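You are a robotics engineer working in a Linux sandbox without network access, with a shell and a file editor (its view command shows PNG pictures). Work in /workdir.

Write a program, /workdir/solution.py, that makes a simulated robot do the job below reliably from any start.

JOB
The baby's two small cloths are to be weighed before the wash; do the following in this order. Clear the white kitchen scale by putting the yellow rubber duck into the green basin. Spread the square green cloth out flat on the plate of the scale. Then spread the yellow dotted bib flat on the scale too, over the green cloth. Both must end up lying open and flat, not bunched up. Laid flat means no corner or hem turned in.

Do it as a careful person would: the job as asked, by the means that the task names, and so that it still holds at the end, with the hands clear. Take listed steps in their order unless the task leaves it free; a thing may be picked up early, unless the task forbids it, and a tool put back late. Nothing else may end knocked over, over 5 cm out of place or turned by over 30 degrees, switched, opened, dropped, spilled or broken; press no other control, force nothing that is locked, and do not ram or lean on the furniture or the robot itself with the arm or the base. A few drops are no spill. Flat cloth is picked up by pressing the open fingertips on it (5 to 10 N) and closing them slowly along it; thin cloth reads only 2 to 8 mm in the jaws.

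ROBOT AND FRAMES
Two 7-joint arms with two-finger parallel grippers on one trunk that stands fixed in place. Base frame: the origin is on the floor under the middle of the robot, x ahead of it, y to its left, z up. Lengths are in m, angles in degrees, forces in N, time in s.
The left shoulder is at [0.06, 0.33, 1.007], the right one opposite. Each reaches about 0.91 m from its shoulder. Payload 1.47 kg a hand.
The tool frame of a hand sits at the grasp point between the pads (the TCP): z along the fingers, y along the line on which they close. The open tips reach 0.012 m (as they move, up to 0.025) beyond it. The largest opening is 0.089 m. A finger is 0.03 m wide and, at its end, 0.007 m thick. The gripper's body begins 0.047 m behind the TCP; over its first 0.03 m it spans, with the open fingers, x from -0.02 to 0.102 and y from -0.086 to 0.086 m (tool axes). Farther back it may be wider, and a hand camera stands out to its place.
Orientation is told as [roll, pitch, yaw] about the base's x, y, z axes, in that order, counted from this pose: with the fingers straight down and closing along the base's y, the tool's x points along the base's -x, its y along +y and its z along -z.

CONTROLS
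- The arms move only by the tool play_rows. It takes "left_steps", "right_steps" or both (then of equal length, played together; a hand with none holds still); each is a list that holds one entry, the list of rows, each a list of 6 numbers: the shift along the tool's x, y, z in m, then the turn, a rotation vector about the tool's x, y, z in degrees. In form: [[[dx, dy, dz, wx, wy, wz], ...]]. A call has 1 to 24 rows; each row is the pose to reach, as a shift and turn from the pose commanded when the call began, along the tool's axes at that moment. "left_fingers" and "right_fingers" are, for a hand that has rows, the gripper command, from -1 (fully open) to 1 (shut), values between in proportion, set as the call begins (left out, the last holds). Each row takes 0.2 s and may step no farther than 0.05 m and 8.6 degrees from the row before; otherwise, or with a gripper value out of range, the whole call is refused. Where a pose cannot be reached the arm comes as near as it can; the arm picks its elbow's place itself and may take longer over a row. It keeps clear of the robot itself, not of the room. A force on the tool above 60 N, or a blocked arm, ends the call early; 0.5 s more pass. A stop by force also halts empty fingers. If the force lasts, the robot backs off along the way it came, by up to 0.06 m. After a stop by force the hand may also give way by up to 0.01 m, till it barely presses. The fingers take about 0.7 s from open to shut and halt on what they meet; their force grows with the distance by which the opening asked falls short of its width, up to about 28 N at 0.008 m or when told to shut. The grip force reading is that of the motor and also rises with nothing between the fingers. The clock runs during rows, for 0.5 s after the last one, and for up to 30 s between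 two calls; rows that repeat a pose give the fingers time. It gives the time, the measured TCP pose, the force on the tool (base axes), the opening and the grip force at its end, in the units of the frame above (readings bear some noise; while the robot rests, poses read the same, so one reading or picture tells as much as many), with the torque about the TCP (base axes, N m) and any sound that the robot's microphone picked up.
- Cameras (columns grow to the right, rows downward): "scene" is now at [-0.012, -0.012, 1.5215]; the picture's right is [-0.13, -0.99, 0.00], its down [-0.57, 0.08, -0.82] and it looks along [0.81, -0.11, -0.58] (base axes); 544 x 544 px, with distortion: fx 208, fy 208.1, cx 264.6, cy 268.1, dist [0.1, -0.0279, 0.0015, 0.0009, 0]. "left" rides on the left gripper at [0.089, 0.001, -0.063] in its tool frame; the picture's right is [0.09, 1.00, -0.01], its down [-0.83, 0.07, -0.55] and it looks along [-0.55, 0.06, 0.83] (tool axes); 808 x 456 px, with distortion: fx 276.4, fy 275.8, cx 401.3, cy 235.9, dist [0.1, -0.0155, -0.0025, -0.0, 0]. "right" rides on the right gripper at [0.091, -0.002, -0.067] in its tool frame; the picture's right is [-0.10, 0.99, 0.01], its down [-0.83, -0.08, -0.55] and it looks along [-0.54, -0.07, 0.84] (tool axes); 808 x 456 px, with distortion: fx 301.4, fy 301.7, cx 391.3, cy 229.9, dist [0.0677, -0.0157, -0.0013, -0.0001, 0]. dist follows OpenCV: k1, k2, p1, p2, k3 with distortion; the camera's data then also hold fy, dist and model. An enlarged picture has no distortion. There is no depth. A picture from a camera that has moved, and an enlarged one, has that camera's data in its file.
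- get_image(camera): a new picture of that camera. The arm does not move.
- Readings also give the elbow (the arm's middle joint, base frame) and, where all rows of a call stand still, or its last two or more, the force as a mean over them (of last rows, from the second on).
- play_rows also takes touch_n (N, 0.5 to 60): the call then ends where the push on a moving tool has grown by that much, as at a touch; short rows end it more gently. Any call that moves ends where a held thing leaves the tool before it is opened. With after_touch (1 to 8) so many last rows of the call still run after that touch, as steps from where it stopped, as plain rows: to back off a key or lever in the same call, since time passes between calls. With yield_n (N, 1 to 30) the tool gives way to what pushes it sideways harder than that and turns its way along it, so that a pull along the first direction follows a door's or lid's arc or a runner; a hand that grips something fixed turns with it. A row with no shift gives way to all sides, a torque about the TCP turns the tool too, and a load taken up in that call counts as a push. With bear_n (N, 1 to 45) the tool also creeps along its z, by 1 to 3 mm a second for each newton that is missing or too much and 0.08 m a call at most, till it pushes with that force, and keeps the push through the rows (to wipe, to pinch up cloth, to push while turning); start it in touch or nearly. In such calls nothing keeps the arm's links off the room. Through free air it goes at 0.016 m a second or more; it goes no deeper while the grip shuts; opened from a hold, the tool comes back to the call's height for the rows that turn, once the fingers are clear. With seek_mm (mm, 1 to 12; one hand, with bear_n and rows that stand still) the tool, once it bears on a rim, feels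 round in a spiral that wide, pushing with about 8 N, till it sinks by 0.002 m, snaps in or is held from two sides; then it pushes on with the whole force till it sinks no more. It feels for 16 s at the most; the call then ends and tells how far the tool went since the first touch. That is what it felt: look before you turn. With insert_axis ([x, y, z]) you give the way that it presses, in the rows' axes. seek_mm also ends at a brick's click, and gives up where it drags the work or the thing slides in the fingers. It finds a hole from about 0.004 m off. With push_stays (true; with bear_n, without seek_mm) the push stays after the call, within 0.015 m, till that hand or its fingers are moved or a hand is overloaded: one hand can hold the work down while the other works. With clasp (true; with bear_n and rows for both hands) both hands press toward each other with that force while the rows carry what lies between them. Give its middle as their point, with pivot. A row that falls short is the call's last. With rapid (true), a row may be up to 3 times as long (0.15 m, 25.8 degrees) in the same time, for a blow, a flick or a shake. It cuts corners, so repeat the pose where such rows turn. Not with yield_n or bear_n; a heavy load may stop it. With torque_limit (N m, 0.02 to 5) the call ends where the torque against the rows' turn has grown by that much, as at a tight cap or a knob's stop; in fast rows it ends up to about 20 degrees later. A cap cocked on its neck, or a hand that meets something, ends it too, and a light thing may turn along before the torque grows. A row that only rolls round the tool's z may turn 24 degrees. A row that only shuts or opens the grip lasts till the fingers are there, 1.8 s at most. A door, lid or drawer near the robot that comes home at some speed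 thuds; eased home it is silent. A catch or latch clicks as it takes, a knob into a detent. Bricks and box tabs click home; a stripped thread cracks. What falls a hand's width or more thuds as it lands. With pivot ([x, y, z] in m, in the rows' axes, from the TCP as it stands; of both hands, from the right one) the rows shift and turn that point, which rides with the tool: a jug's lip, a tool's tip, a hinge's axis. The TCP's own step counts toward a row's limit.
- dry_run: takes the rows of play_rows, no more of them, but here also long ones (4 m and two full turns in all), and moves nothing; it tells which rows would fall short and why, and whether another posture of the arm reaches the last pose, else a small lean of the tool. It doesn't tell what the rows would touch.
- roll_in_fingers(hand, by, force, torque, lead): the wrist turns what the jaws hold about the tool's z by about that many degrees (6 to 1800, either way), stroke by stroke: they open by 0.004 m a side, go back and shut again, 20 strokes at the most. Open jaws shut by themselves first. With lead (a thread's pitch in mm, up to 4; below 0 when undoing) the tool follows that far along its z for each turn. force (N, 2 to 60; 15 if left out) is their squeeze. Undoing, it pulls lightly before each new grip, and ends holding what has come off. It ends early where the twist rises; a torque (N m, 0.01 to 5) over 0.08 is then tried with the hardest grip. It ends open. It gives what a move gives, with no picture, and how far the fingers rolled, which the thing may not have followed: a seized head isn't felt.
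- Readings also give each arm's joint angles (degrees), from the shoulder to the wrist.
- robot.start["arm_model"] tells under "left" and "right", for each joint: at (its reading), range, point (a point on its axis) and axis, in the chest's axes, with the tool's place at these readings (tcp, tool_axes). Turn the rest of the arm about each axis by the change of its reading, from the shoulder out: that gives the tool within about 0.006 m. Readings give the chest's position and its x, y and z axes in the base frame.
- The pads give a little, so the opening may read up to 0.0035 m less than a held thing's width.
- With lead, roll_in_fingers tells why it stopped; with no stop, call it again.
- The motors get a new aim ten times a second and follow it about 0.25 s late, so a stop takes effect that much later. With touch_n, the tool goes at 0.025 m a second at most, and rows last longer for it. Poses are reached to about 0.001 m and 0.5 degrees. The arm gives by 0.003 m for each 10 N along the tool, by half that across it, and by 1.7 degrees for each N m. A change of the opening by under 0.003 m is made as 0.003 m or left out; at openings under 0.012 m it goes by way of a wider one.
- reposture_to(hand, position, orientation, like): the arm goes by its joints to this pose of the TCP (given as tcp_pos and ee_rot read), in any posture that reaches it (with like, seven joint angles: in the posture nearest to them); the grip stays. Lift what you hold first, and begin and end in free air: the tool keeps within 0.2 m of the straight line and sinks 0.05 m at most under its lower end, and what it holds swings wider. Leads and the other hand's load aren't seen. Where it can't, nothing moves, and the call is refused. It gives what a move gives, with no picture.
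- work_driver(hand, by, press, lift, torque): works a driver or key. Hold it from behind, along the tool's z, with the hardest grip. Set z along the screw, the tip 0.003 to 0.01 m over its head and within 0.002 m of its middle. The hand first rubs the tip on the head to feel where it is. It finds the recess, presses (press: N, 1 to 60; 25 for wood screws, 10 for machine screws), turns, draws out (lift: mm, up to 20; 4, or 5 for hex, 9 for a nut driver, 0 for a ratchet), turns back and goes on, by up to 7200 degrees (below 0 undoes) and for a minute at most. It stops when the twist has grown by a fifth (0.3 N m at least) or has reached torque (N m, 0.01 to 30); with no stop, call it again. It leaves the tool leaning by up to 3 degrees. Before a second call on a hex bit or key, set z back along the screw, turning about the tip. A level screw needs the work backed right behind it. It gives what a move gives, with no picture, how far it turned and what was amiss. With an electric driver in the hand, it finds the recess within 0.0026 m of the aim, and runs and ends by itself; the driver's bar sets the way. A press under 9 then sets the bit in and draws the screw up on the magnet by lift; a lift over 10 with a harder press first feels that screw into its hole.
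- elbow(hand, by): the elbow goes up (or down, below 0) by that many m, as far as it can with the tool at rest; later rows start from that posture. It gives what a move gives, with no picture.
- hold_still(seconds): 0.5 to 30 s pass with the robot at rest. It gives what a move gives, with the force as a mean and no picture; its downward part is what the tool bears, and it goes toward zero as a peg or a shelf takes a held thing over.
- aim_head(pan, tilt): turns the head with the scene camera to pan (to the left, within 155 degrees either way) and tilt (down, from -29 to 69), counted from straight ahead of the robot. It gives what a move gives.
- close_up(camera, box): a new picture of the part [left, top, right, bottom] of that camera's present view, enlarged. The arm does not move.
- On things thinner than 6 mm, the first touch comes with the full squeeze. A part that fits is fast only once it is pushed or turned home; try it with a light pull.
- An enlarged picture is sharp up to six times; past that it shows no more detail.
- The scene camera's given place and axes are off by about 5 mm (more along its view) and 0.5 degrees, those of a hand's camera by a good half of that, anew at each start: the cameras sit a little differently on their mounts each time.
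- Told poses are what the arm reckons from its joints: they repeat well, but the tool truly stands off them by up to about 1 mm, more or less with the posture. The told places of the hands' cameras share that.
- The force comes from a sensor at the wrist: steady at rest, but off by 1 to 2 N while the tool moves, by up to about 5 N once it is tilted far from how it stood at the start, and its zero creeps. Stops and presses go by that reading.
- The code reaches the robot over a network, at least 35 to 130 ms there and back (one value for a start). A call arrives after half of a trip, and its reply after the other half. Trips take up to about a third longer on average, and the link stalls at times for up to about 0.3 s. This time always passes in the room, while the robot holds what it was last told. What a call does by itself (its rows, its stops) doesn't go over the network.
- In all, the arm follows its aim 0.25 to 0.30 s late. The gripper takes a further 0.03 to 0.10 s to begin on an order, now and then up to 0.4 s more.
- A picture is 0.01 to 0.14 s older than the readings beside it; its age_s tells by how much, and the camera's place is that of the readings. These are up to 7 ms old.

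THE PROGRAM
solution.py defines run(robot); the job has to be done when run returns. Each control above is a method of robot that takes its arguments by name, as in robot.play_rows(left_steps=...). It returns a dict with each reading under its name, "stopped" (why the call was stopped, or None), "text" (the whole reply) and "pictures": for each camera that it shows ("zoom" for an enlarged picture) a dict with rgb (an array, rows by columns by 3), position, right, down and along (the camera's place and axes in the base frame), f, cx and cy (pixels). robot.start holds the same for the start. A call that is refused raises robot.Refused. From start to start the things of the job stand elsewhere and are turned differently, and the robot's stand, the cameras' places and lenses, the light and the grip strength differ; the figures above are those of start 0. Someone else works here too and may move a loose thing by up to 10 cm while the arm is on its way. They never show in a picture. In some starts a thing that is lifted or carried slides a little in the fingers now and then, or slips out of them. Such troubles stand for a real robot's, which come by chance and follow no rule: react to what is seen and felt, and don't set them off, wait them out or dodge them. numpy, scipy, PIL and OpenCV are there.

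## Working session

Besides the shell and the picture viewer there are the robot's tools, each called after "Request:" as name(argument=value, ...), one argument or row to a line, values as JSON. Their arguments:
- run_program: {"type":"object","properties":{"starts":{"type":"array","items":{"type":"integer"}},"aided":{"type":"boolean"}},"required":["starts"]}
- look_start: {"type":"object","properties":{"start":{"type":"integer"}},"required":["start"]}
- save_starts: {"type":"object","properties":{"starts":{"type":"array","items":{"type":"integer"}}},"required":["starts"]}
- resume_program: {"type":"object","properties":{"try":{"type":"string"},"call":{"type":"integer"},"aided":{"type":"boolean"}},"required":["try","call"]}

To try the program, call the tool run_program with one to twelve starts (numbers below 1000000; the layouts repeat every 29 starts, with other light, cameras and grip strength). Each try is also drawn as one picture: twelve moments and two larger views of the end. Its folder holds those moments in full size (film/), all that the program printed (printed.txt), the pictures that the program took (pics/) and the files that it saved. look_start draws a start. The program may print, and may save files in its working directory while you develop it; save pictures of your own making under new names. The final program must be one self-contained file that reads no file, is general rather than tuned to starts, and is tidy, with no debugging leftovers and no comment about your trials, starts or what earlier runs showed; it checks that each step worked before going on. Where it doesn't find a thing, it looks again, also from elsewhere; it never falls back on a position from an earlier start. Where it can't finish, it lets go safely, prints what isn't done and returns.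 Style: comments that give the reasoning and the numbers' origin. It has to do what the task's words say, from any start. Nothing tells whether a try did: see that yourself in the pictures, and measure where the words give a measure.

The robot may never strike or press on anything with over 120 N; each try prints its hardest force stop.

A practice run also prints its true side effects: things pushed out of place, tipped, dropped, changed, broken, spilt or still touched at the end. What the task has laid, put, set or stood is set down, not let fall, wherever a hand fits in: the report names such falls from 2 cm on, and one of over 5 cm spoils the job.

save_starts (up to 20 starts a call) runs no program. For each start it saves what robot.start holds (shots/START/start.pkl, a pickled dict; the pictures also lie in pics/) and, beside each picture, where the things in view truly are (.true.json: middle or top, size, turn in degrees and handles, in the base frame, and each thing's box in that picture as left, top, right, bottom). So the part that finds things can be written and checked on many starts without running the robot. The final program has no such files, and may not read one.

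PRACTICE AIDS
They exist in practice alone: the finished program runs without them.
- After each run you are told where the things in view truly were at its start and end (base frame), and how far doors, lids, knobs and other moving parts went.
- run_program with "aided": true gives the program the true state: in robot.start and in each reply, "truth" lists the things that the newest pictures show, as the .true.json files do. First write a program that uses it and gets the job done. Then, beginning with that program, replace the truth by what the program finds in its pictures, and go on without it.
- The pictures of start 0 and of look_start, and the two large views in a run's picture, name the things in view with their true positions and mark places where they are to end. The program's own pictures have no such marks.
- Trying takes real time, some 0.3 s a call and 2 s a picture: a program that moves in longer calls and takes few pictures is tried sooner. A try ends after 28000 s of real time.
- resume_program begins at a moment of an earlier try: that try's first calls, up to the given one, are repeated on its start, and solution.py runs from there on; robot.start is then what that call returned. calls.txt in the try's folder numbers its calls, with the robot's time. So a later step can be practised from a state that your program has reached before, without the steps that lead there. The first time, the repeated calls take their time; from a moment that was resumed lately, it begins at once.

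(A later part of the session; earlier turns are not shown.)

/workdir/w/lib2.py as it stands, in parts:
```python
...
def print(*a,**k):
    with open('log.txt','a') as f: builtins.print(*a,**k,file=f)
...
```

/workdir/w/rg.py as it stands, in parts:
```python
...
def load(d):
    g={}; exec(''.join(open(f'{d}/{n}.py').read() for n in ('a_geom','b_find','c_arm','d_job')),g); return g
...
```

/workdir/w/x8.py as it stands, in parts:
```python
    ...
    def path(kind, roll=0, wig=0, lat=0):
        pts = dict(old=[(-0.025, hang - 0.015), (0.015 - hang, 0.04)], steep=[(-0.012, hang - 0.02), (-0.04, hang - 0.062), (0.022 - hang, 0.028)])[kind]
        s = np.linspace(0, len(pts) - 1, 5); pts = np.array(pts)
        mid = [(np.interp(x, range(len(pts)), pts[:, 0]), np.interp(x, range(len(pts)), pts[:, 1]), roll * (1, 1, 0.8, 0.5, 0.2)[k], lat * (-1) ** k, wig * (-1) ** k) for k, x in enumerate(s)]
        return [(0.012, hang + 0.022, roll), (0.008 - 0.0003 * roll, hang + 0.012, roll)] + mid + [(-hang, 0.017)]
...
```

View /workdir/w/o.png

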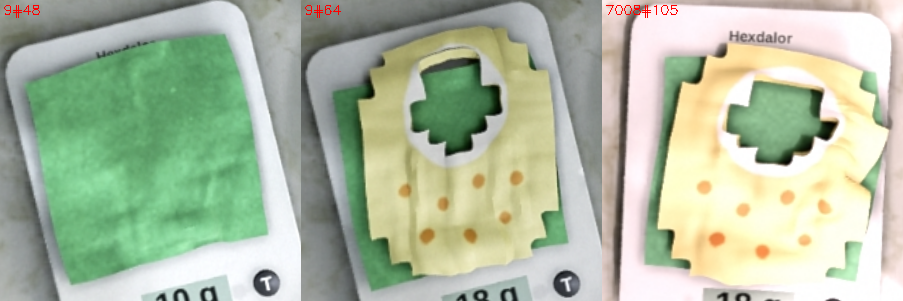

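Request:
run_program(
  starts=[11602,20304,31905,43507,58008,66712,78313,87014,95717,116018,261028,348010],
)

```text
start 11602: the program ran to its end; ended at 125 s after 63 calls; force stops 0; side effects: none; picture: runs/038_start11602/film.png
truly, at the start (base frame, m): rubber duck middle [0.508, 0.058, 0.802], turned -80.0 degrees; drip basin middle [0.459, -0.171, 0.797], turned -112.0 degrees; wiping cloth middle [0.688, 0.05, 0.753], its own corners [[0.632, 0.126, 0.753], [0.615, -0.002, 0.753], [0.741, -0.023, 0.755], [0.759, 0.104, 0.753]], 100% lying open; kitchen scale pan top [0.508, 0.058, 0.767], turned -80.0 degrees; baby bib middle [0.7, 0.21, 0.753], its own corners [[0.641, 0.263, 0.753], [0.641, 0.163, 0.753], [0.762, 0.157, 0.753], [0.762, 0.257, 0.753]], 100% lying open; kitchen scale tare button middle [0.42, -0.009, 0.768], slid to -0.0 (shut 0.0, open 0.002); kitchen scale middle [0.491, 0.055, 0.759], turned -80.0 degrees; baby clothes washer timer middle [0.65, -0.245, 0.788], turned to 0.0 degrees (shut 0.0, open 270.0)
truly, at the end (base frame, m): rubber duck middle [0.458, -0.162, 0.789], turned -78.0 degrees; drip basin middle [0.459, -0.171, 0.797], turned -112.0 degrees; wiping cloth middle [0.506, 0.055, 0.77], its own corners [[0.431, 0.113, 0.77], [0.449, -0.015, 0.77], [0.577, -0.001, 0.772], [0.559, 0.126, 0.77]], 100% lying open; kitchen scale pan top [0.508, 0.058, 0.767], turned -80.0 degrees; baby bib middle [0.497, 0.049, 0.776], its own corners [[0.433, 0.095, 0.775], [0.444, -0.004, 0.774], [0.565, 0.004, 0.775], [0.554, 0.103, 0.775]], 100% lying open; baby clothes washer timer middle [0.65, -0.245, 0.788], turned to 0.0 degrees (shut 0.0, open 270.0); teething ring middle [0.685, 0.457, 0.756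]; heated roller middle [0.695, 0.313, 0.778], turned -109.0 degrees; heated roller middle [0.751, 0.378, 0.778], turned -93.0 degrees; baby clothes washer lid middle [0.796, -0.254, 0.994], turned to -0.0 degrees (shut 0.0, open 100.0); folded glasses middle [0.72, 0.586, 0.769], turned -93.0 degrees
truly, parts that move: kitchen scale tare button slides from 0 (shut) to 2 (open) mm: -0 at the start, -0 to -0 on the way, -0 at the end; baby clothes washer timer turns from 0 (shut) to 270 (open) degrees: 0 at the start, 0 to 0 on the way, 0 at the end; baby clothes washer lid turns from 0 (shut) to 100 (open) degrees: -0 at the start, -0 to -0 on the way, -0 at the end; roller heater switch turns from 0 (shut) to 18 (open) degrees: -0 at the start, -0 to -0 on the way, -0 at the end; top right drawer unit drawer slides from 0 (shut) to 464 (open) mm: 0 at the start, 0 to 0 on the way, 0 at the end; second right drawer unit drawer slides from 0 (shut) to 464 (open) mm: 0 at the start, 0 to 0 on the way, 0 at the end; ultrasonic cleaner start button slides from 0 (shut) to 4 (open) mm: -0 at the start, -0 to -0 on the way, -0 at the end
Done.

start 20304: the program ran to its end; ended at 131 s after 64 calls; force stops 0; side effects: none; picture: runs/038_start20304/film.png
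truly, at the start (base frame, m): rubber duck middle [0.619, 0.073, 0.806], turned -88.0 degrees; drip basin middle [0.633, -0.187, 0.801], turned -69.0 degrees; wiping cloth middle [0.792, 0.071, 0.757], its own corners [[0.725, 0.137, 0.756], [0.728, 0.008, 0.757], [0.856, 0.006, 0.759], [0.854, 0.136, 0.757]], 100% lying open; kitchen scale pan top [0.619, 0.073, 0.771], turned -88.0 degrees; baby bib middle [0.779, 0.231, 0.757], its own corners [[0.712, 0.275, 0.757], [0.728, 0.176, 0.757], [0.849, 0.188, 0.756], [0.834, 0.287, 0.756]], 100% lying open; kitchen scale tare button middle [0.523, 0.019, 0.772], slid to -0.0 (shut 0.0, open 0.002); kitchen scale middle [0.602, 0.073, 0.762], turned -88.0 degrees
truly, at the end (base frame, m): rubber duck middle [0.633, -0.178, 0.793], turned -88.0 degrees; drip basin middle [0.633, -0.187, 0.801], turned -69.0 degrees; wiping cloth middle [0.621, 0.071, 0.774], its own corners [[0.555, 0.139, 0.773], [0.555, 0.009, 0.774], [0.684, 0.006, 0.776], [0.684, 0.135, 0.773]], 100% lying open; kitchen scale pan top [0.619, 0.073, 0.771], turned -88.0 degrees; baby bib middle [0.61, 0.067, 0.779], its own corners [[0.552, 0.123, 0.779], [0.549, 0.024, 0.777], [0.67, 0.013, 0.779], [0.673, 0.112, 0.779]], 100% lying open; teething ring middle [0.726, 0.473, 0.76]
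truly, parts that move: kitchen scale tare button slides from 0 (shut) to 2 (open) mm: -0 at the start, -0 to -0 on the way, -0 at the end; roller heater switch turns from 0 (shut) to 18 (open) degrees: -0 at the start, -0 to -0 on the way, -0 at the end; baby clothes washer timer turns from 0 (shut) to 270 (open) degrees: 0 at the start, 0 to 0 on the way, 0 at the end; baby clothes washer lid turns from 0 (shut) to 100 (open) degrees: -0 at the start, -0 to -0 on the way, -0 at the end; top right drawer unit drawer slides from 0 (shut) to 465 (open) mm: 0 at the start, 0 to 0 on the way, 0 at the end; second right drawer unit drawer slides from 0 (shut) to 465 (open) mm: 0 at the start, 0 to 0 on the way, 0 at the end; third right drawer unit drawer slides from 0 (shut) to 465 (open) mm: 0 at the start, 0 to 0 on the way, 0 at the end; ultrasonic cleaner start button slides from 0 (shut) to 4 (open) mm: -0 at the start, -0 to -0 on the way, -0 at the end
Done.

start 31905: the program ran to its end; ended at 142 s after 66 calls; force stops 0; side effects: none; picture: runs/038_start31905/film.png
truly, at the start (base frame, m): rubber duck middle [0.571, -0.09, 0.825], turned -96.0 degrees; drip basin middle [0.54, -0.306, 0.819], turned -109.0 degrees; wiping cloth middle [0.759, -0.105, 0.774], its own corners [[0.702, -0.027, 0.774], [0.684, -0.158, 0.775], [0.812, -0.181, 0.777], [0.832, -0.051, 0.774]], 100% lying open; kitchen scale pan top [0.571, -0.09, 0.789], turned -96.0 degrees; baby bib middle [0.773, 0.057, 0.774], its own corners [[0.713, 0.113, 0.774], [0.712, 0.011, 0.774], [0.836, 0.003, 0.774], [0.837, 0.105, 0.774]], 100% lying open; kitchen scale tare button middle [0.466, -0.131, 0.79], slid to -0.0 (shut 0.0, open 0.002); kitchen scale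 middle [0.554, -0.088, 0.78], turned -96.0 degrees
truly, at the end (base frame, m): rubber duck middle [0.541, -0.298, 0.811], turned -96.0 degrees; drip basin middle [0.54, -0.306, 0.819], turned -109.0 degrees; wiping cloth middle [0.557, -0.088, 0.791], its own corners [[0.498, -0.013, 0.791], [0.484, -0.144, 0.792], [0.614, -0.161, 0.793], [0.628, -0.031, 0.792]], 100% lying open; kitchen scale pan top [0.571, -0.09, 0.789], turned -96.0 degrees; baby bib middle [0.569, -0.091, 0.797], its own corners [[0.512, -0.033, 0.797], [0.506, -0.133, 0.798], [0.628, -0.148, 0.796], [0.634, -0.048, 0.794]], 100% lying open; kitchen scale tare button middle [0.466, -0.131, 0.79], slid to -0.0 (shut 0.0, open 0.002); baby clothes washer timer middle [0.717, -0.407, 0.81], turned to 0.0 degrees (shut 0.0, open 270.0); kitchen scale middle [0.554, -0.088, 0.78], turned -96.0 degrees
truly, parts that move: kitchen scale tare button slides from 0 (shut) to 2 (open) mm: -0 at the start, -0 to -0 on the way, -0 at the end; baby clothes washer timer turns from 0 (shut) to 270 (open) degrees: 0 at the start, 0 to 0 on the way, 0 at the end; roller heater switch turns from 0 (shut) to 18 (open) degrees: -0 at the start, -0 to -0 on the way, -0 at the end; baby clothes washer lid turns from 0 (shut) to 100 (open) degrees: -0 at the start, -0 to -0 on the way, -0 at the end; top right drawer unit drawer slides from 0 (shut) to 474 (open) mm: 0 at the start, 0 to 0 on the way, 0 at the end; second right drawer unit drawer slides from 0 (shut) to 474 (open) mm: 0 at the start, 0 to 0 on the way, 0 at the end; ultrasonic cleaner start button slides from 0 (shut) to 4 (open) mm: -0 at the start, -0 to -0 on the way, -0 at the end
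Done.

start 43507: the program ran to its end; ended at 387 s after 183 calls; force stops 0; side effects: none; picture: runs/038_start43507/film.png
truly, at the start (base frame, m): rubber duck middle [0.534, 0.054, 0.82], turned -91.0 degrees; drip basin middle [0.528, -0.176, 0.814], turned -83.0 degrees; wiping cloth middle [0.707, 0.081, 0.77], its own corners [[0.642, 0.151, 0.77], [0.639, 0.021, 0.77], [0.769, 0.014, 0.772], [0.772, 0.144, 0.77]], 100% lying open; kitchen scale pan top [0.534, 0.054, 0.784], turned -91.0 degrees; baby bib middle [0.702, 0.243, 0.77], its own corners [[0.636, 0.29, 0.77], [0.647, 0.19, 0.77], [0.77, 0.197, 0.77], [0.759, 0.297, 0.77]], 100% lying open; kitchen scale tare button middle [0.435, 0.004, 0.785], slid to -0.0 (shut 0.0, open 0.002); kitchen scale middle [0.517, 0.054, 0.776], turned -91.0 degrees
truly, at the end (base frame, m): rubber duck middle [0.526, -0.167, 0.807], turned -91.0 degrees; drip basin middle [0.528, -0.176, 0.814], turned -83.0 degrees; wiping cloth middle [0.548, 0.059, 0.787], its own corners [[0.484, 0.128, 0.787], [0.482, -0.001, 0.787], [0.607, -0.008, 0.791], [0.613, 0.12, 0.787]], 100% lying open; kitchen scale pan top [0.534, 0.054, 0.784], turned -91.0 degrees; baby bib middle [0.537, 0.055, 0.792], its own corners [[0.484, 0.11, 0.793], [0.476, 0.015, 0.792], [0.595, 0.001, 0.792], [0.602, 0.096, 0.792]], 100% lying open; teething ring middle [0.659, 0.489, 0.773]; heated roller middle [0.734, 0.417, 0.796], turned -87.0 degrees; folded glasses middle [0.681, 0.623, 0.787], turned -87.0 degrees; baby clothes washer timer middle [0.702, -0.22, 0.805], turned to 0.0 degrees (shut 0.0, open 270.0); heated roller middle [0.762, 0.343, 0.796], turned -80.0 degrees
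truly, parts that move: kitchen scale tare button slides from 0 (shut) to 2 (open) mm: -0 at the start, -0 to -0 on the way, -0 at the end; baby clothes washer timer turns from 0 (shut) to 270 (open) degrees: 0 at the start, 0 to 0 on the way, 0 at the end; roller heater switch turns from 0 (shut) to 18 (open) degrees: -0 at the start, -0 to -0 on the way, -0 at the end; baby clothes washer lid turns from 0 (shut) to 100 (open) degrees: -0 at the start, -0 to -0 on the way, -0 at the end; top right drawer unit drawer slides from 0 (shut) to 469 (open) mm: 0 at the start, 0 to 0 on the way, 0 at the end; second right drawer unit drawer slides from 0 (shut) to 469 (open) mm: 0 at the start, 0 to 0 on the way, 0 at the end; ultrasonic cleaner start button slides from 0 (shut) to 4 (open) mm: -0 at the start, -0 to -0 on the way, -0 at the end; right counter cupboard door turns from 0 (shut) to 108 (open) degrees: 0 at the start, 0 to 0 on the way, 0 at the end
Done.

start 58008: the program ran to its end; ended at 124 s after 64 calls; force stops 0; side effects: none; picture: runs/038_start58008/film.png
truly, at the start (base frame, m): rubber duck middle [0.509, 0.123, 0.809], turned -76.0 degrees; drip basin middle [0.504, -0.104, 0.804], turned -89.0 degrees; wiping cloth middle [0.687, 0.147, 0.76], its own corners [[0.624, 0.215, 0.76], [0.621, 0.087, 0.76], [0.748, 0.08, 0.762], [0.751, 0.208, 0.76]], 100% lying open; kitchen scale pan top [0.509, 0.123, 0.774], turned -76.0 degrees; baby bib middle [0.682, 0.305, 0.76], its own corners [[0.618, 0.351, 0.76], [0.629, 0.253, 0.76], [0.749, 0.26, 0.76], [0.738, 0.358, 0.76]], 100% lying open; kitchen scale middle [0.493, 0.119, 0.766], turned -76.0 degrees; kitchen scale tare button middle [0.428, 0.05, 0.775],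 slid to -0.0 (shut 0.0, open 0.002)
truly, at the end (base frame, m): rubber duck middle [0.503, -0.095, 0.796], turned -73.0 degrees; drip basin middle [0.504, -0.104, 0.804], turned -89.0 degrees; wiping cloth middle [0.512, 0.121, 0.777], its own corners [[0.434, 0.172, 0.777], [0.462, 0.048, 0.777], [0.586, 0.071, 0.779], [0.559, 0.196, 0.777]], 100% lying open; kitchen scale pan top [0.509, 0.123, 0.774], turned -76.0 degrees; baby bib middle [0.503, 0.117, 0.782], its own corners [[0.436, 0.156, 0.782], [0.456, 0.061, 0.782], [0.573, 0.08, 0.782], [0.554, 0.175, 0.782]], 100% lying open; teething ring middle [0.64, 0.546, 0.763]; heated roller middle [0.705, 0.41, 0.785], turned -77.0 degrees; heated roller middle [0.714, 0.475, 0.785], turned -87.0 degrees; kitchen scale middle [0.493, 0.119, 0.766], turned -76.0 degrees; folded glasses middle [0.661, 0.677, 0.776], turned -87.0 degrees
truly, parts that move: kitchen scale tare button slides from 0 (shut) to 2 (open) mm: -0 at the start, -0 to -0 on the way, -0 at the end; roller heater switch turns from 0 (shut) to 18 (open) degrees: -0 at the start, -0 to -0 on the way, -0 at the end; baby clothes washer timer turns from 0 (shut) to 270 (open) degrees: 0 at the start, 0 to 0 on the way, 0 at the end; baby clothes washer lid turns from 0 (shut) to 100 (open) degrees: -0 at the start, -0 to -0 on the way, -0 at the end; top right drawer unit drawer slides from 0 (shut) to 459 (open) mm: 0 at the start, 0 to 0 on the way, 0 at the end; second right drawer unit drawer slides from 0 (shut) to 459 (open) mm: 0 at the start, 0 to 0 on the way, 0 at the end; ultrasonic cleaner start button slides from 0 (shut) to 4 (open) mm: -0 at the start, -0 to -0 on the way, -0 at the end
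Done.

start 66712: the program ran to its end; ended at 133 s after 63 calls; force stops 0; side effects: none; picture: runs/038_start66712/film.png
truly, at the start (base frame, m): rubber duck middle [0.51, -0.101, 0.802], turned -100.0 degrees; drip basin middle [0.492, -0.344, 0.797], turned -108.0 degrees; wiping cloth middle [0.693, -0.095, 0.753], its own corners [[0.635, -0.02, 0.753], [0.62, -0.148, 0.753], [0.747, -0.168, 0.755], [0.763, -0.04, 0.753]], 100% lying open; kitchen scale pan top [0.51, -0.101, 0.767], turned -100.0 degrees; baby bib middle [0.702, 0.065, 0.753], its own corners [[0.642, 0.118, 0.753], [0.644, 0.017, 0.753], [0.765, 0.013, 0.753], [0.764, 0.113, 0.753]], 100% lying open; kitchen scale tare button middle [0.405, -0.135, 0.768], slid to -0.0 (shut 0.0, open 0.002); kitchen scale middle [0.494, -0.098, 0.758], turned -100.0 degrees; heated roller middle [0.706, 0.156, 0.778], turned -123.0 degrees
truly, at the end (base frame, m): rubber duck middle [0.489, -0.334, 0.789], turned -99.0 degrees; drip basin middle [0.492, -0.344, 0.797], turned -108.0 degrees; wiping cloth middle [0.516, -0.106, 0.77], its own corners [[0.463, -0.028, 0.77], [0.44, -0.154, 0.77], [0.566, -0.181, 0.772], [0.589, -0.055, 0.77]], 100% lying open; kitchen scale pan top [0.51, -0.101, 0.767], turned -100.0 degrees; baby bib middle [0.506, -0.106, 0.775], its own corners [[0.458, -0.042, 0.775], [0.438, -0.139, 0.774], [0.555, -0.17, 0.775], [0.576, -0.073, 0.775]], 100% lying open; baby clothes washer timer middle [0.659, -0.391, 0.788], turned to 0.0 degrees (shut 0.0, open 270.0); kitchen scale tare button middle [0.405, -0.135, 0.768], slid to -0.0 (shut 0.0, open 0.002); folded glasses middle [0.717, 0.442, 0.769], turned -92.0 degrees; teething ring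 middle [0.684, 0.312, 0.756]; baby clothes washer lid middle [0.805, -0.398, 0.994], turned to -0.0 degrees (shut 0.0, open 100.0); kitchen scale middle [0.494, -0.098, 0.758], turned -100.0 degrees; measuring jug middle [0.717, 0.648, 0.818], turned -92.0 degrees
truly, parts that move: kitchen scale tare button slides from 0 (shut) to 2 (open) mm: -0 at the start, -0 to -0 on the way, -0 at the end; baby clothes washer timer turns from 0 (shut) to 270 (open) degrees: 0 at the start, 0 to 0 on the way, 0 at the end; baby clothes washer lid turns from 0 (shut) to 100 (open) degrees: -0 at the start, -0 to -0 on the way, -0 at the end; roller heater switch turns from 0 (shut) to 18 (open) degrees: -0 at the start, -0 to -0 on the way, -0 at the end; top right drawer unit drawer slides from 0 (shut) to 464 (open) mm: 0 at the start, 0 to 0 on the way, 0 at the end; second right drawer unit drawer slides from 0 (shut) to 464 (open) mm: 0 at the start, 0 to 0 on the way, 0 at the end; third right drawer unit drawer slides from 0 (shut) to 464 (open) mm: 0 at the start, 0 to 0 on the way, 0 at the end; ultrasonic cleaner start button slides from 0 (shut) to 4 (open) mm: -0 at the start, -0 to -0 on the way, -0 at the end
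Done.

start 78313: the program ran to its end; ended at 129 s after 63 calls; force stops 0; side effects: none; picture: runs/038_start78313/film.png
truly, at the start (base frame, m): rubber duck middle [0.545, 0.118, 0.82], turned -91.0 degrees; drip basin middle [0.545, -0.125, 0.815], turned -93.0 degrees; wiping cloth middle [0.723, 0.137, 0.771], its own corners [[0.661, 0.208, 0.771], [0.654, 0.079, 0.771], [0.782, 0.068, 0.773], [0.79, 0.197, 0.771]], 100% lying open; kitchen scale pan top [0.545, 0.118, 0.785], turned -91.0 degrees; baby bib middle [0.722, 0.297, 0.771], its own corners [[0.659, 0.346, 0.771], [0.667, 0.246, 0.771], [0.789, 0.25, 0.771], [0.78, 0.35, 0.771]], 100% lying open; kitchen scale tare button middle [0.447, 0.068, 0.786], slid to -0.0 (shut 0.0, open 0.002); kitchen scale middle [0.528, 0.119, 0.776], turned -91.0 degrees
truly, at the end (base frame, m): rubber duck middle [0.543, -0.117, 0.807], turned -90.0 degrees; drip basin middle [0.545, -0.125, 0.815], turned -93.0 degrees; wiping cloth middle [0.547, 0.112, 0.788], its own corners [[0.488, 0.186, 0.788], [0.476, 0.057, 0.788], [0.603, 0.041, 0.79], [0.616, 0.169, 0.788]], 100% lying open; kitchen scale pan top [0.545, 0.118, 0.785], turned -91.0 degrees; baby bib middle [0.538, 0.108, 0.793], its own corners [[0.484, 0.166, 0.793], [0.476, 0.067, 0.793], [0.596, 0.051, 0.793], [0.604, 0.15, 0.793]], 100% lying open; heated roller middle [0.718, 0.393, 0.796], turned -41.0 degrees; teething ring middle [0.687, 0.543, 0.774]; kitchen scale middle [0.528, 0.119, 0.776], turned -91.0 degrees; kitchen scale tare button middle [0.447, 0.068, 0.786], slid to -0.0 (shut 0.0, open 0.002); heated roller middle [0.759, 0.47, 0.796], turned -89.0 degrees
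truly, parts that move: kitchen scale tare button slides from 0 (shut) to 2 (open) mm: -0 at the start, -0 to -0 on the way, -0 at the end; roller heater switch turns from 0 (shut) to 18 (open) degrees: -0 at the start, -0 to -0 on the way, -0 at the end; baby clothes washer timer turns from 0 (shut) to 270 (open) degrees: 0 at the start, 0 to 0 on the way, 0 at the end; baby clothes washer lid turns from 0 (shut) to 100 (open) degrees: -0 at the start, -0 to -0 on the way, -0 at the end; top right drawer unit drawer slides from 0 (shut) to 465 (open) mm: 0 at the start, 0 to 0 on the way, 0 at the end; second right drawer unit drawer slides from 0 (shut) to 465 (open) mm: 0 at the start, 0 to 0 on the way, 0 at the end; third right drawer unit drawer slides from 0 (shut) to 465 (open) mm: 0 at the start, 0 to 0 on the way, 0 at the end; ultrasonic cleaner start button slides from 0 (shut) to 4 (open) mm: -0 at the start, -0 to -0 on the way, -0 at the end
Done.

start 87014: the program ran to its end; ended at 204 s after 99 calls; force stops 0; side effects: none; picture: runs/038_start87014/film.png
truly, at the start (base frame, m): rubber duck middle [0.675, 0.02, 0.835], turned -90.0 degrees; drip basin middle [0.654, -0.231, 0.829], turned -78.0 degrees; wiping cloth middle [0.846, -0.028, 0.784], its own corners [[0.792, 0.052, 0.784], [0.769, -0.079, 0.784], [0.898, -0.106, 0.786], [0.922, 0.024, 0.784]], 100% lying open; kitchen scale pan top [0.675, 0.02, 0.799], turned -90.0 degrees; baby bib middle [0.866, 0.135, 0.784], its own corners [[0.808, 0.193, 0.784], [0.803, 0.09, 0.784], [0.928, 0.078, 0.784], [0.932, 0.181, 0.784]], 100% lying open; kitchen scale tare button middle [0.574, -0.032, 0.8], slid to -0.0 (shut 0.0, open 0.002)
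truly, at the end (base frame, m): rubber duck middle [0.656, -0.222, 0.821], turned -93.0 degrees; drip basin middle [0.654, -0.231, 0.829], turned -78.0 degrees; wiping cloth middle [0.678, 0.017, 0.801], its own corners [[0.611, 0.088, 0.801], [0.609, -0.044, 0.802], [0.74, -0.051, 0.804], [0.743, 0.081, 0.801]], 100% lying open; kitchen scale pan top [0.675, 0.02, 0.799], turned -90.0 degrees; baby bib middle [0.668, 0.015, 0.807], its own corners [[0.608, 0.068, 0.807], [0.607, -0.031, 0.807], [0.731, -0.038, 0.807], [0.732, 0.063, 0.807]], 100% lying open
truly, parts that move: kitchen scale tare button slides from 0 (shut) to 2 (open) mm: -0 at the start, -0 to -0 on the way, -0 at the end; roller heater switch turns from 0 (shut) to 18 (open) degrees: -0 at the start, -0 to -0 on the way, -0 at the end; baby clothes washer timer turns from 0 (shut) to 270 (open) degrees: 0 at the start, 0 to 0 on the way, 0 at the end; baby clothes washer lid turns from 0 (shut) to 100 (open) degrees: -0 at the start, -0 to -0 on the way, -0 at the end; top right drawer unit drawer slides from 0 (shut) to 478 (open) mm: 0 at the start, 0 to 0 on the way, 0 at the end; second right drawer unit drawer slides from 0 (shut) to 478 (open) mm: 0 at the start, 0 to 0 on the way, 0 at the end; ultrasonic cleaner start button slides from 0 (shut) to 4 (open) mm: -0 at the start, -0 to -0 on the way, -0 at the end; right counter cupboard door turns from 0 (shut) to 108 (open) degrees: 0 at the start, 0 to 0 on the way, 0 at the end
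Done.

start 95717: the program ran to its end; ended at 129 s after 68 calls; force stops 0; side effects: none; picture: runs/038_start95717/film.png
truly, at the start (base frame, m): rubber duck middle [0.612, 0.177, 0.826], turned -94.0 degrees; drip basin middle [0.61, -0.062, 0.821], turned -95.0 degrees; wiping cloth middle [0.797, 0.18, 0.776], its own corners [[0.729, 0.249, 0.776], [0.73, 0.117, 0.776], [0.861, 0.113, 0.778], [0.86, 0.245, 0.776]], 100% lying open; kitchen scale pan top [0.612, 0.177, 0.79], turned -94.0 degrees; baby bib middle [0.786, 0.343, 0.776], its own corners [[0.719, 0.389, 0.776], [0.733, 0.288, 0.776], [0.857, 0.299, 0.776], [0.842, 0.4, 0.776]], 100% lying open; kitchen scale tare button middle [0.509, 0.131, 0.791], slid to -0.0 (shut 0.0, open 0.002); kitchen scale middle [0.595, 0.178, 0.781], turned -94.0 degrees
truly, at the end (base frame, m): rubber duck middle [0.61, -0.055, 0.813], turned -94.0 degrees; drip basin middle [0.61, -0.062, 0.821], turned -95.0 degrees; wiping cloth middle [0.615, 0.17, 0.793], its own corners [[0.56, 0.249, 0.793], [0.539, 0.119, 0.793], [0.668, 0.094, 0.795], [0.689, 0.224, 0.793]], 100% lying open; kitchen scale pan top [0.612, 0.177, 0.79], turned -94.0 degrees; baby bib middle [0.605, 0.167, 0.799], its own corners [[0.551, 0.227, 0.798], [0.54, 0.127, 0.798], [0.662, 0.107, 0.798], [0.673, 0.209, 0.798]], 100% lying open; kitchen scale tare button middle [0.509, 0.131, 0.791], slid to -0.0 (shut 0.0, open 0.002); kitchen scale middle [0.595, 0.178, 0.781], turned -94.0 degrees; heated roller middle [0.772, 0.441, 0.801], turned -116.0 degrees
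truly, parts that move: kitchen scale tare button slides from 0 (shut) to 2 (open) mm: -0 at the start, -0 to -0 on the way, -0 at the end; roller heater switch turns from 0 (shut) to 18 (open) degrees: -0 at the start, -0 to -0 on the way, -0 at the end; baby clothes washer timer turns from 0 (shut) to 270 (open) degrees: 0 at the start, 0 to 0 on the way, 0 at the end; baby clothes washer lid turns from 0 (shut) to 100 (open) degrees: -0 at the start, -0 to -0 on the way, -0 at the end; top right drawer unit drawer slides from 0 (shut) to 473 (open) mm: 0 at the start, 0 to 0 on the way, 0 at the end; second right drawer unit drawer slides from 0 (shut) to 473 (open) mm: 0 at the start, 0 to 0 on the way, 0 at the end
Done.

start 116018: the program ran to its end; ended at 129 s after 64 calls; force stops 0; side effects: none; picture: runs/038_start116018/film.png
truly, at the start (base frame, m): rubber duck middle [0.509, 0.143, 0.808], turned -76.0 degrees; drip basin middle [0.512, -0.12, 0.803], turned -83.0 degrees; wiping cloth middle [0.694, 0.13, 0.759], its own corners [[0.629, 0.199, 0.759], [0.626, 0.069, 0.759], [0.756, 0.062, 0.761], [0.758, 0.192, 0.759]], 100% lying open; kitchen scale pan top [0.509, 0.143, 0.773], turned -76.0 degrees; baby bib middle [0.687, 0.291, 0.759], its own corners [[0.622, 0.337, 0.759], [0.633, 0.237, 0.759], [0.756, 0.245, 0.759], [0.744, 0.345, 0.759]], 100% lying open; kitchen scale tare button middle [0.427, 0.069, 0.774], slid to -0.0 (shut 0.0, open 0.002); kitchen scale middle [0.493, 0.139, 0.764], turned -76.0 degrees; baby clothes washer timer middle [0.691, -0.171, 0.794], turned to 0.0 degrees (shut 0.0, open 270.0)
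truly, at the end (base frame, m): rubber duck middle [0.509, -0.116, 0.795], turned -75.0 degrees; drip basin middle [0.512, -0.12, 0.803], turned -83.0 degrees; wiping cloth middle [0.495, 0.137, 0.776], its own corners [[0.415, 0.189, 0.776], [0.444, 0.062, 0.776], [0.571, 0.087, 0.777], [0.542, 0.213, 0.776]], 100% lying open; kitchen scale pan top [0.509, 0.143, 0.773], turned -76.0 degrees; baby bib middle [0.509, 0.138, 0.781], its own corners [[0.44, 0.178, 0.781], [0.461, 0.08, 0.783], [0.581, 0.099, 0.779], [0.56, 0.197, 0.778]], 100% lying open; heated roller middle [0.678, 0.399, 0.784], turned -36.0 degrees; teething ring middle [0.643, 0.536, 0.762]; kitchen scale middle [0.493, 0.139, 0.764], turned -76.0 degrees; heated roller middle [0.718, 0.465, 0.784], turned -87.0 degrees; kitchen scale tare button middle [0.427, 0.069, 0.774], slid to -0.0 (shut 0.0, open 0.002); folded glasses middle [0.664, 0.67, 0.775], turned -87.0 degrees; baby clothes washer timer middle [0.691, -0.171, 0.794], turned to 0.0 degrees (shut 0.0, open 270.0)
truly, parts that move: kitchen scale tare button slides from 0 (shut) to 2 (open) mm: -0 at the start, -0 to -0 on the way, -0 at the end; baby clothes washer timer turns from 0 (shut) to 270 (open) degrees: 0 at the start, 0 to 0 on the way, 0 at the end; roller heater switch turns from 0 (shut) to 18 (open) degrees: -0 at the start, -0 to -0 on the way, -0 at the end; baby clothes washer lid turns from 0 (shut) to 100 (open) degrees: -0 at the start, -0 to -0 on the way, -0 at the end; top right drawer unit drawer slides from 0 (shut) to 467 (open) mm: 0 at the start, 0 to 0 on the way, 0 at the end; second right drawer unit drawer slides from 0 (shut) to 467 (open) mm: 0 at the start, 0 to 0 on the way, 0 at the end; ultrasonic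 cleaner start button slides from 0 (shut) to 4 (open) mm: -0 at the start, -0 to -0 on the way, -0 at the end
Done.

start 261028: the program ran to its end; ended at 128 s after 64 calls; force stops 0; side effects: none; picture: runs/038_start261028/film.png
truly, at the start (base frame, m): rubber duck middle [0.474, -0.038, 0.829], turned -88.0 degrees; drip basin middle [0.486, -0.312, 0.824], turned -108.0 degrees; wiping cloth middle [0.674, -0.057, 0.778], its own corners [[0.612, 0.019, 0.778], [0.6, -0.114, 0.778], [0.732, -0.131, 0.78], [0.745, 0.002, 0.778]], 100% lying open; kitchen scale pan top [0.474, -0.038, 0.793], turned -88.0 degrees; baby bib middle [0.68, 0.108, 0.778], its own corners [[0.616, 0.161, 0.778], [0.62, 0.058, 0.778], [0.746, 0.056, 0.778], [0.742, 0.16, 0.778]], 100% lying open; kitchen scale middle [0.456, -0.039, 0.784], turned -88.0 degrees; kitchen scale tare button middle [0.374, -0.094, 0.794], slid to -0.0 (shut 0.0, open 0.002); heated roller middle [0.664, 0.21, 0.804], turned -58.0 degrees
truly, at the end (base frame, m): rubber duck middle [0.49, -0.305, 0.816], turned -89.0 degrees; drip basin middle [0.487, -0.312, 0.824], turned -108.0 degrees; wiping cloth middle [0.473, -0.042, 0.796], its own corners [[0.406, 0.029, 0.796], [0.403, -0.104, 0.796], [0.536, -0.111, 0.798], [0.539, 0.022, 0.796]], 100% lying open; kitchen scale pan top [0.474, -0.038, 0.793], turned -88.0 degrees; baby bib middle [0.474, -0.041, 0.802], its own corners [[0.41, 0.012, 0.801], [0.415, -0.091, 0.803], [0.541, -0.092, 0.801], [0.536, 0.011, 0.801]], 100% lying open; baby clothes washer timer middle [0.647, -0.365, 0.814], turned to 0.0 degrees (shut 0.0, open 270.0); teething ring middle [0.654, 0.363, 0.782]; folded glasses middle [0.685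, 0.499, 0.795], turned -91.0 degrees; baby clothes washer lid middle [0.798, -0.368, 1.028], turned to -0.0 degrees (shut 0.0, open 100.0); kitchen scale tare button middle [0.374, -0.094, 0.794], slid to -0.0 (shut 0.0, open 0.002); heated roller middle [0.664, 0.21, 0.804], turned -58.0 degrees; heated roller middle [0.725, 0.284, 0.804], turned -91.0 degrees; ultrasonic cleaner start button middle [0.766, 0.454, 0.806], slid to -0.0 (shut 0.0, open 0.004)
truly, parts that move: kitchen scale tare button slides from 0 (shut) to 2 (open) mm: -0 at the start, -0 to -0 on the way, -0 at the end; ultrasonic cleaner start button slides from 0 (shut) to 4 (open) mm: -0 at the start, -0 to -0 on the way, -0 at the end; baby clothes washer timer turns from 0 (shut) to 270 (open) degrees: 0 at the start, 0 to 0 on the way, 0 at the end; baby clothes washer lid turns from 0 (shut) to 100 (open) degrees: -0 at the start, -0 to -0 on the way, -0 at the end; roller heater switch turns from 0 (shut) to 18 (open) degrees: -0 at the start, -0 to -0 on the way, -0 at the end; top right drawer unit drawer slides from 0 (shut) to 481 (open) mm: 0 at the start, 0 to 0 on the way, 0 at the end; second right drawer unit drawer slides from 0 (shut) to 481 (open) mm: 0 at the start, 0 to 0 on the way, 0 at the end
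Done.

start 348010: the program ran to its end; ended at 212 s after 114 calls; force stops 0; side effects: none; picture: runs/038_start348010/film.png
truly, at the start (base frame, m): rubber duck middle [0.482, 0.063, 0.819], turned -66.0 degrees; drip basin middle [0.521, -0.191, 0.813], turned -75.0 degrees; wiping cloth middle [0.669, 0.069, 0.769], its own corners [[0.601, 0.136, 0.769], [0.603, 0.005, 0.769], [0.733, 0.004, 0.771], [0.731, 0.134, 0.769]], 100% lying open; kitchen scale pan top [0.482, 0.063, 0.783], turned -66.0 degrees; baby bib middle [0.656, 0.229, 0.769], its own corners [[0.589, 0.274, 0.769], [0.604, 0.174, 0.769], [0.726, 0.187, 0.769], [0.711, 0.286, 0.769]], 100% lying open; kitchen scale middle [0.466, 0.056, 0.774], turned -66.0 degrees; kitchen scale tare button middle [0.413, -0.024, 0.784], slid to -0.0 (shut 0.0, open 0.002); heated roller middle [0.672, 0.325, 0.794], turned -93.0 degrees; teething ring middle [0.603, 0.473, 0.772]; heated roller middle [0.681, 0.405, 0.794], turned -85.0 degrees
truly, at the end (base frame, m): rubber duck middle [0.518, -0.184, 0.805], turned -66.0 degrees; drip basin middle [0.521, -0.191, 0.813], turned -75.0 degrees; wiping cloth middle [0.482, 0.063, 0.786], its own corners [[0.393, 0.096, 0.786], [0.449, -0.021, 0.786], [0.568, 0.03, 0.788], [0.511, 0.147, 0.786]], 100% lying open; kitchen scale pan top [0.482, 0.063, 0.783], turned -66.0 degrees; baby bib middle [0.477, 0.052, 0.791], its own corners [[0.405, 0.083, 0.791], [0.437, -0.009, 0.79], [0.553, 0.022, 0.792], [0.52, 0.113, 0.791]], 100% lying open; teething ring middle [0.603, 0.473, 0.772]; heated roller middle [0.681, 0.405, 0.794], turned -85.0 degrees; heated roller middle [0.672, 0.325, 0.794], turned -93.0 degrees; folded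 glasses middle [0.619, 0.608, 0.785], turned -85.0 degrees; baby clothes washer timer middle [0.676, -0.232, 0.804], turned to 0.0 degrees (shut 0.0, open 270.0); ultrasonic cleaner start button middle [0.701, 0.573, 0.796], slid to -0.0 (shut 0.0, open 0.004); heated roller middle [0.782, 0.419, 0.846], turned -85.0 degrees; heated roller middle [0.789, 0.349, 0.846], turned -85.0 degrees
truly, parts that move: kitchen scale tare button slides from 0 (shut) to 2 (open) mm: -0 at the start, -0 to -0 on the way, -0 at the end; ultrasonic cleaner start button slides from 0 (shut) to 4 (open) mm: -0 at the start, -0 to -0 on the way, -0 at the end; roller heater switch turns from 0 (shut) to 18 (open) degrees: -0 at the start, -0 to -0 on the way, -0 at the end; baby clothes washer timer turns from 0 (shut) to 270 (open) degrees: 0 at the start, 0 to 0 on the way, 0 at the end; baby clothes washer lid turns from 0 (shut) to 100 (open) degrees: -0 at the start, -0 to -0 on the way, -0 at the end; top right drawer unit drawer slides from 0 (shut) to 468 (open) mm: 0 at the start, 0 to 0 on the way, 0 at the end; second right drawer unit drawer slides from 0 (shut) to 468 (open) mm: 0 at the start, 0 to 0 on the way, 0 at the end
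Done.
```

```bash
cd /workdir && ls -la solution.py && python3 -m py_compile solution.py && grep -n "open(\|imwrite\|truth\|pickle" solution.py; for d in runs/038_start*; do echo "== $d: $(wc -l < $d/calls.txt) calls; $(ls $d/pics | grep -c png) pics"; cat $d/printed.txt; done; ls runs/038_start43507
```

```text
-rw-r--r-- 1 agent agent 56691 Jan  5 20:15 solution.py
== runs/038_start116018: 64 calls; 21 pics
Done.
== runs/038_start11602: 63 calls; 21 pics
Done.
== runs/038_start20304: 64 calls; 21 pics
Done.
== runs/038_start261028: 64 calls; 21 pics
Done.
== runs/038_start31905: 66 calls; 21 pics
Done.
== runs/038_start348010: 114 calls; 33 pics
Done.
== runs/038_start43507: 183 calls; 49 pics
Done.
== runs/038_start58008: 64 calls; 21 pics
Done.
== runs/038_start66712: 63 calls; 21 pics
Done.
== runs/038_start78313: 63 calls; 21 pics
Done.
== runs/038_start87014: 99 calls; 32 pics
Done.
== runs/038_start95717: 68 calls; 23 pics
Done.
calls.txt
film
film.png
pics
printed.txt
solution.py
```

```bash
cd /workdir && for s in 43507 348010 95717 11602; do echo "== $s"; ls runs/038_start$s/pics | grep png | tr '\n' ' '; echo; done; head -40 runs/038_start348010/calls.txt | cut -c1-200; python3 w/ul.py 038:43507 0.776 55 7; ls -la w/o.png
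```

```text
== 43507
000_left.png 000_right.png 000_scene.png 001_left.png 003_left.png 008_scene.png 009_zoom.png 011_left.png 014_left.png 019_right.png 022_right.png 024_right.png 031_right.png 037_right.png 041_left.png 044_left.png 046_left.png 058_left.png 061_left.png 063_left.png 080_left.png 084_right.png 093_left.png 097_right.png 105_left.png 107_left.png 111_scene.png 112_zoom.png 114_left.png 130_left.png 133_scene.png 134_zoom.png 136_left.png 145_left.png 148_scene.png 149_zoom.png 151_left.png 166_left.png 169_scene.png 170_zoom.png 172_left.png 174_left.png 176_left.png 188_left.png 190_left.png 196_left.png 198_left.png 201_left.png 215_left.png 
== 348010
000_left.png 000_right.png 000_scene.png 001_left.png 003_left.png 008_scene.png 009_zoom.png 011_left.png 014_left.png 019_right.png 021_right.png 024_right.png 030_right.png 037_right.png 041_left.png 044_left.png 046_left.png 058_left.png 061_left.png 068_left.png 071_left.png 078_left.png 081_left.png 088_left.png 091_left.png 102_left.png 104_left.png 107_left.png 122_left.png 124_left.png 131_left.png 133_left.png 140_left.png 
== 95717
000_left.png 000_right.png 000_scene.png 001_left.png 003_left.png 008_scene.png 009_zoom.png 011_left.png 014_left.png 019_right.png 021_right.png 024_right.png 030_right.png 037_right.png 041_left.png 044_left.png 046_left.png 048_left.png 060_left.png 063_left.png 065_left.png 067_left.png 084_left.png 
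== 11602
000_left.png 000_right.png 000_scene.png 001_left.png 003_left.png 008_scene.png 009_zoom.png 011_left.png 014_left.png 019_right.png 021_right.png 024_right.png 030_right.png 036_right.png 040_left.png 043_left.png 045_left.png 057_left.png 060_left.png 062_left.png 078_left.png 
1 0.1 s get_image
2 1.5 s play_rows
3 1.6 s get_image
4 5.0 s play_rows
5 8.0 s play_rows
6 9.2 s aim_head
7 9.3 s get_image
8 9.4 s close_up
9 12.0 s play_rows
10 12.1 s get_image
11 15.3 s play_rows
12 15.4 s get_image
13 17.9 s play_rows
14 20.7 s play_rows
15 23.3 s play_rows
16 23.4 s get_image
17 25.5 s play_rows
18 25.6 s get_image
19 28.2 s play_rows
20 28.3 s get_image
21 31.7 s play_rows
22 33.5 s play_rows
23 35.3 s play_rows
24 37.7 s play_rows
25 37.8 s get_image
26 38.7 s play_rows
27 43.9 s play_rows
28 45.0 s play_rows
29 47.2 s play_rows
30 47.3 s get_image
31 49.2 s play_rows
32 51.4 s play_rows
33 51.5 s get_image
34 54.8 s play_rows
35 54.9 s get_image
36 58.5 s play_rows
37 58.5 s get_image
38 61.8 s play_rows
39 63.2 s play_rows
40 64.6 s play_rows
-rw-r--r-- 1 agent agent 633092 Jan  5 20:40 w/o.png
```

View /workdir/w/o.png

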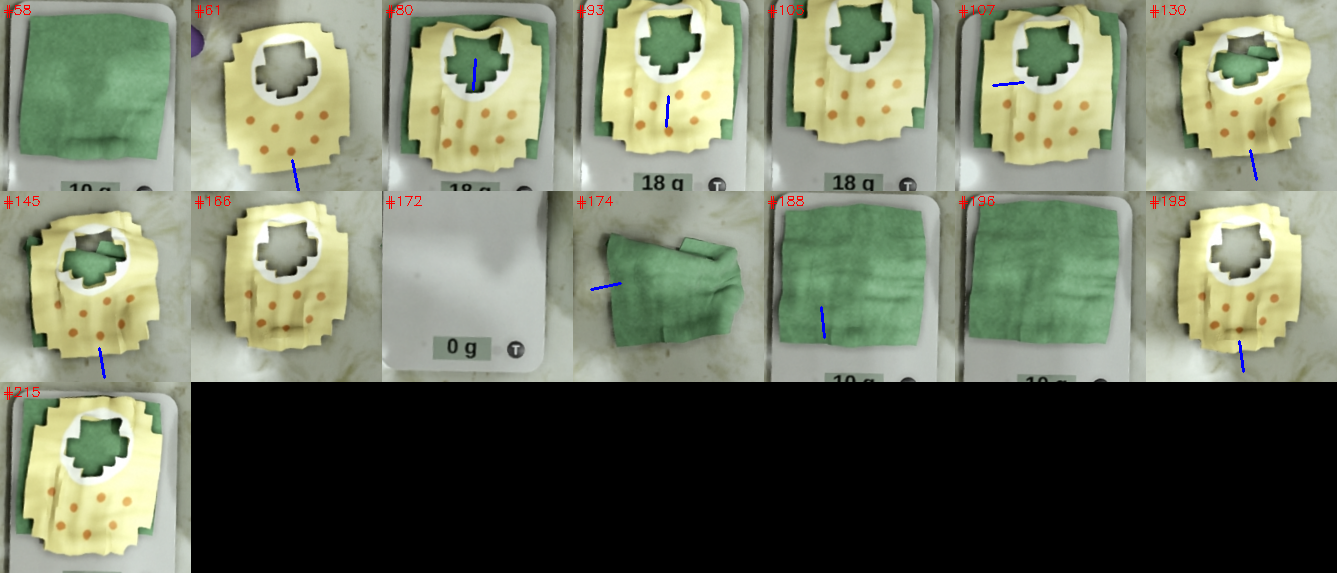

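```bash
cd /workdir && cmp solution.py runs/038_start43507/solution.py && echo same; cat w/ul.py; python3 - <<'E'
import cv2, glob, numpy as np, os
for s,lo in (('348010',44),('43507',44)):
    fs=[f for f in sorted(glob.glob(f'runs/038_start{s}/pics/*.png')) if int(os.path.basename(f)[:3])>=lo and 'scene' not in f]
    ims=[]
    for f in fs:
        im=cv2.resize(cv2.imread(f),(340,192)); cv2.putText(im,os.path.basename(f)[:-4],(4,16),0,0.55,(0,0,255),2); ims.append(im)
    while len(ims)%5: ims.append(np.zeros_like(ims[0]))
    cv2.imwrite(f'w/m_{s}.png',np.vstack([np.hstack(ims[i:i+5]) for i in range(0,len(ims),5)]))
E
```

```text
same
# ul.py run:start from cols -> top views of every overhead left picture of an unaided run
import sys,glob,json; sys.path.insert(0,'.')
exec(open('p/a_geom.py').read())
from PIL import Image
r,s=sys.argv[1].split(':'); z=float(sys.argv[2]); first=int(sys.argv[3]); cols=int(sys.argv[4]); ims=[]
for f in sorted(glob.glob(f'runs/{r}_start{s}/pics/*_left.png')+glob.glob(f'runs/{r}_start{s}/pics/*_right.png')):
    n=int(f.split('/')[-1][:3])
    if n<first: continue
    p=json.load(open(f[:-4]+'.json')); p={a:(np.array(b) if isinstance(b,list) else b) for a,b in p.items()}; p['rgb']=np.array(Image.open(f).convert('RGB')); p.setdefault('f',p.get('fx'))
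    if p['position'][2]<z+0.19:      # hover picture: mark where the fingers are
        if ims:
            a=at_height(p['along'],0); a/=np.linalg.norm(a); t=p['position']+0.09*a; q=(c-t)[1::-1]*1000+95; d=np.array([-a[0],a[1]])*15
            cv2.line(ims[-1],tuple((q-d).astype(int)),tuple((q+d).astype(int)),(0,0,255),2)
        continue
    if 'right' in f: continue
    c=at_height(p['position']+[0,-0.003,0],z)
    v=TopView(p,c,0.095,0.001); im=np.ascontiguousarray(v.rgb.clip(0,255).astype(np.uint8)[::-1,::-1])
    cv2.putText(im,f'#{n}',(3,14),0,0.45,(255,0,0),1); ims.append(im)
while len(ims)%cols: ims.append(ims[0]*0)
Image.fromarray(np.vstack([np.hstack(ims[i:i+cols]) for i in range(0,len(ims),cols)])).save('w/o.png')
```

```bash
cd /workdir && python3 - <<'E'
import json
for s,n in (('348010','058'),('348010','140'),('43507','058')):
    print(s,n,json.load(open(f'runs/038_start{s}/pics/{n}_left.json'))['position'])
E
```

```text
348010 058 [0.4839, 0.0631, 1.0409]
348010 140 [0.4735, 0.0488, 1.0448]
43507 058 [0.5309, 0.0504, 1.0434]
```

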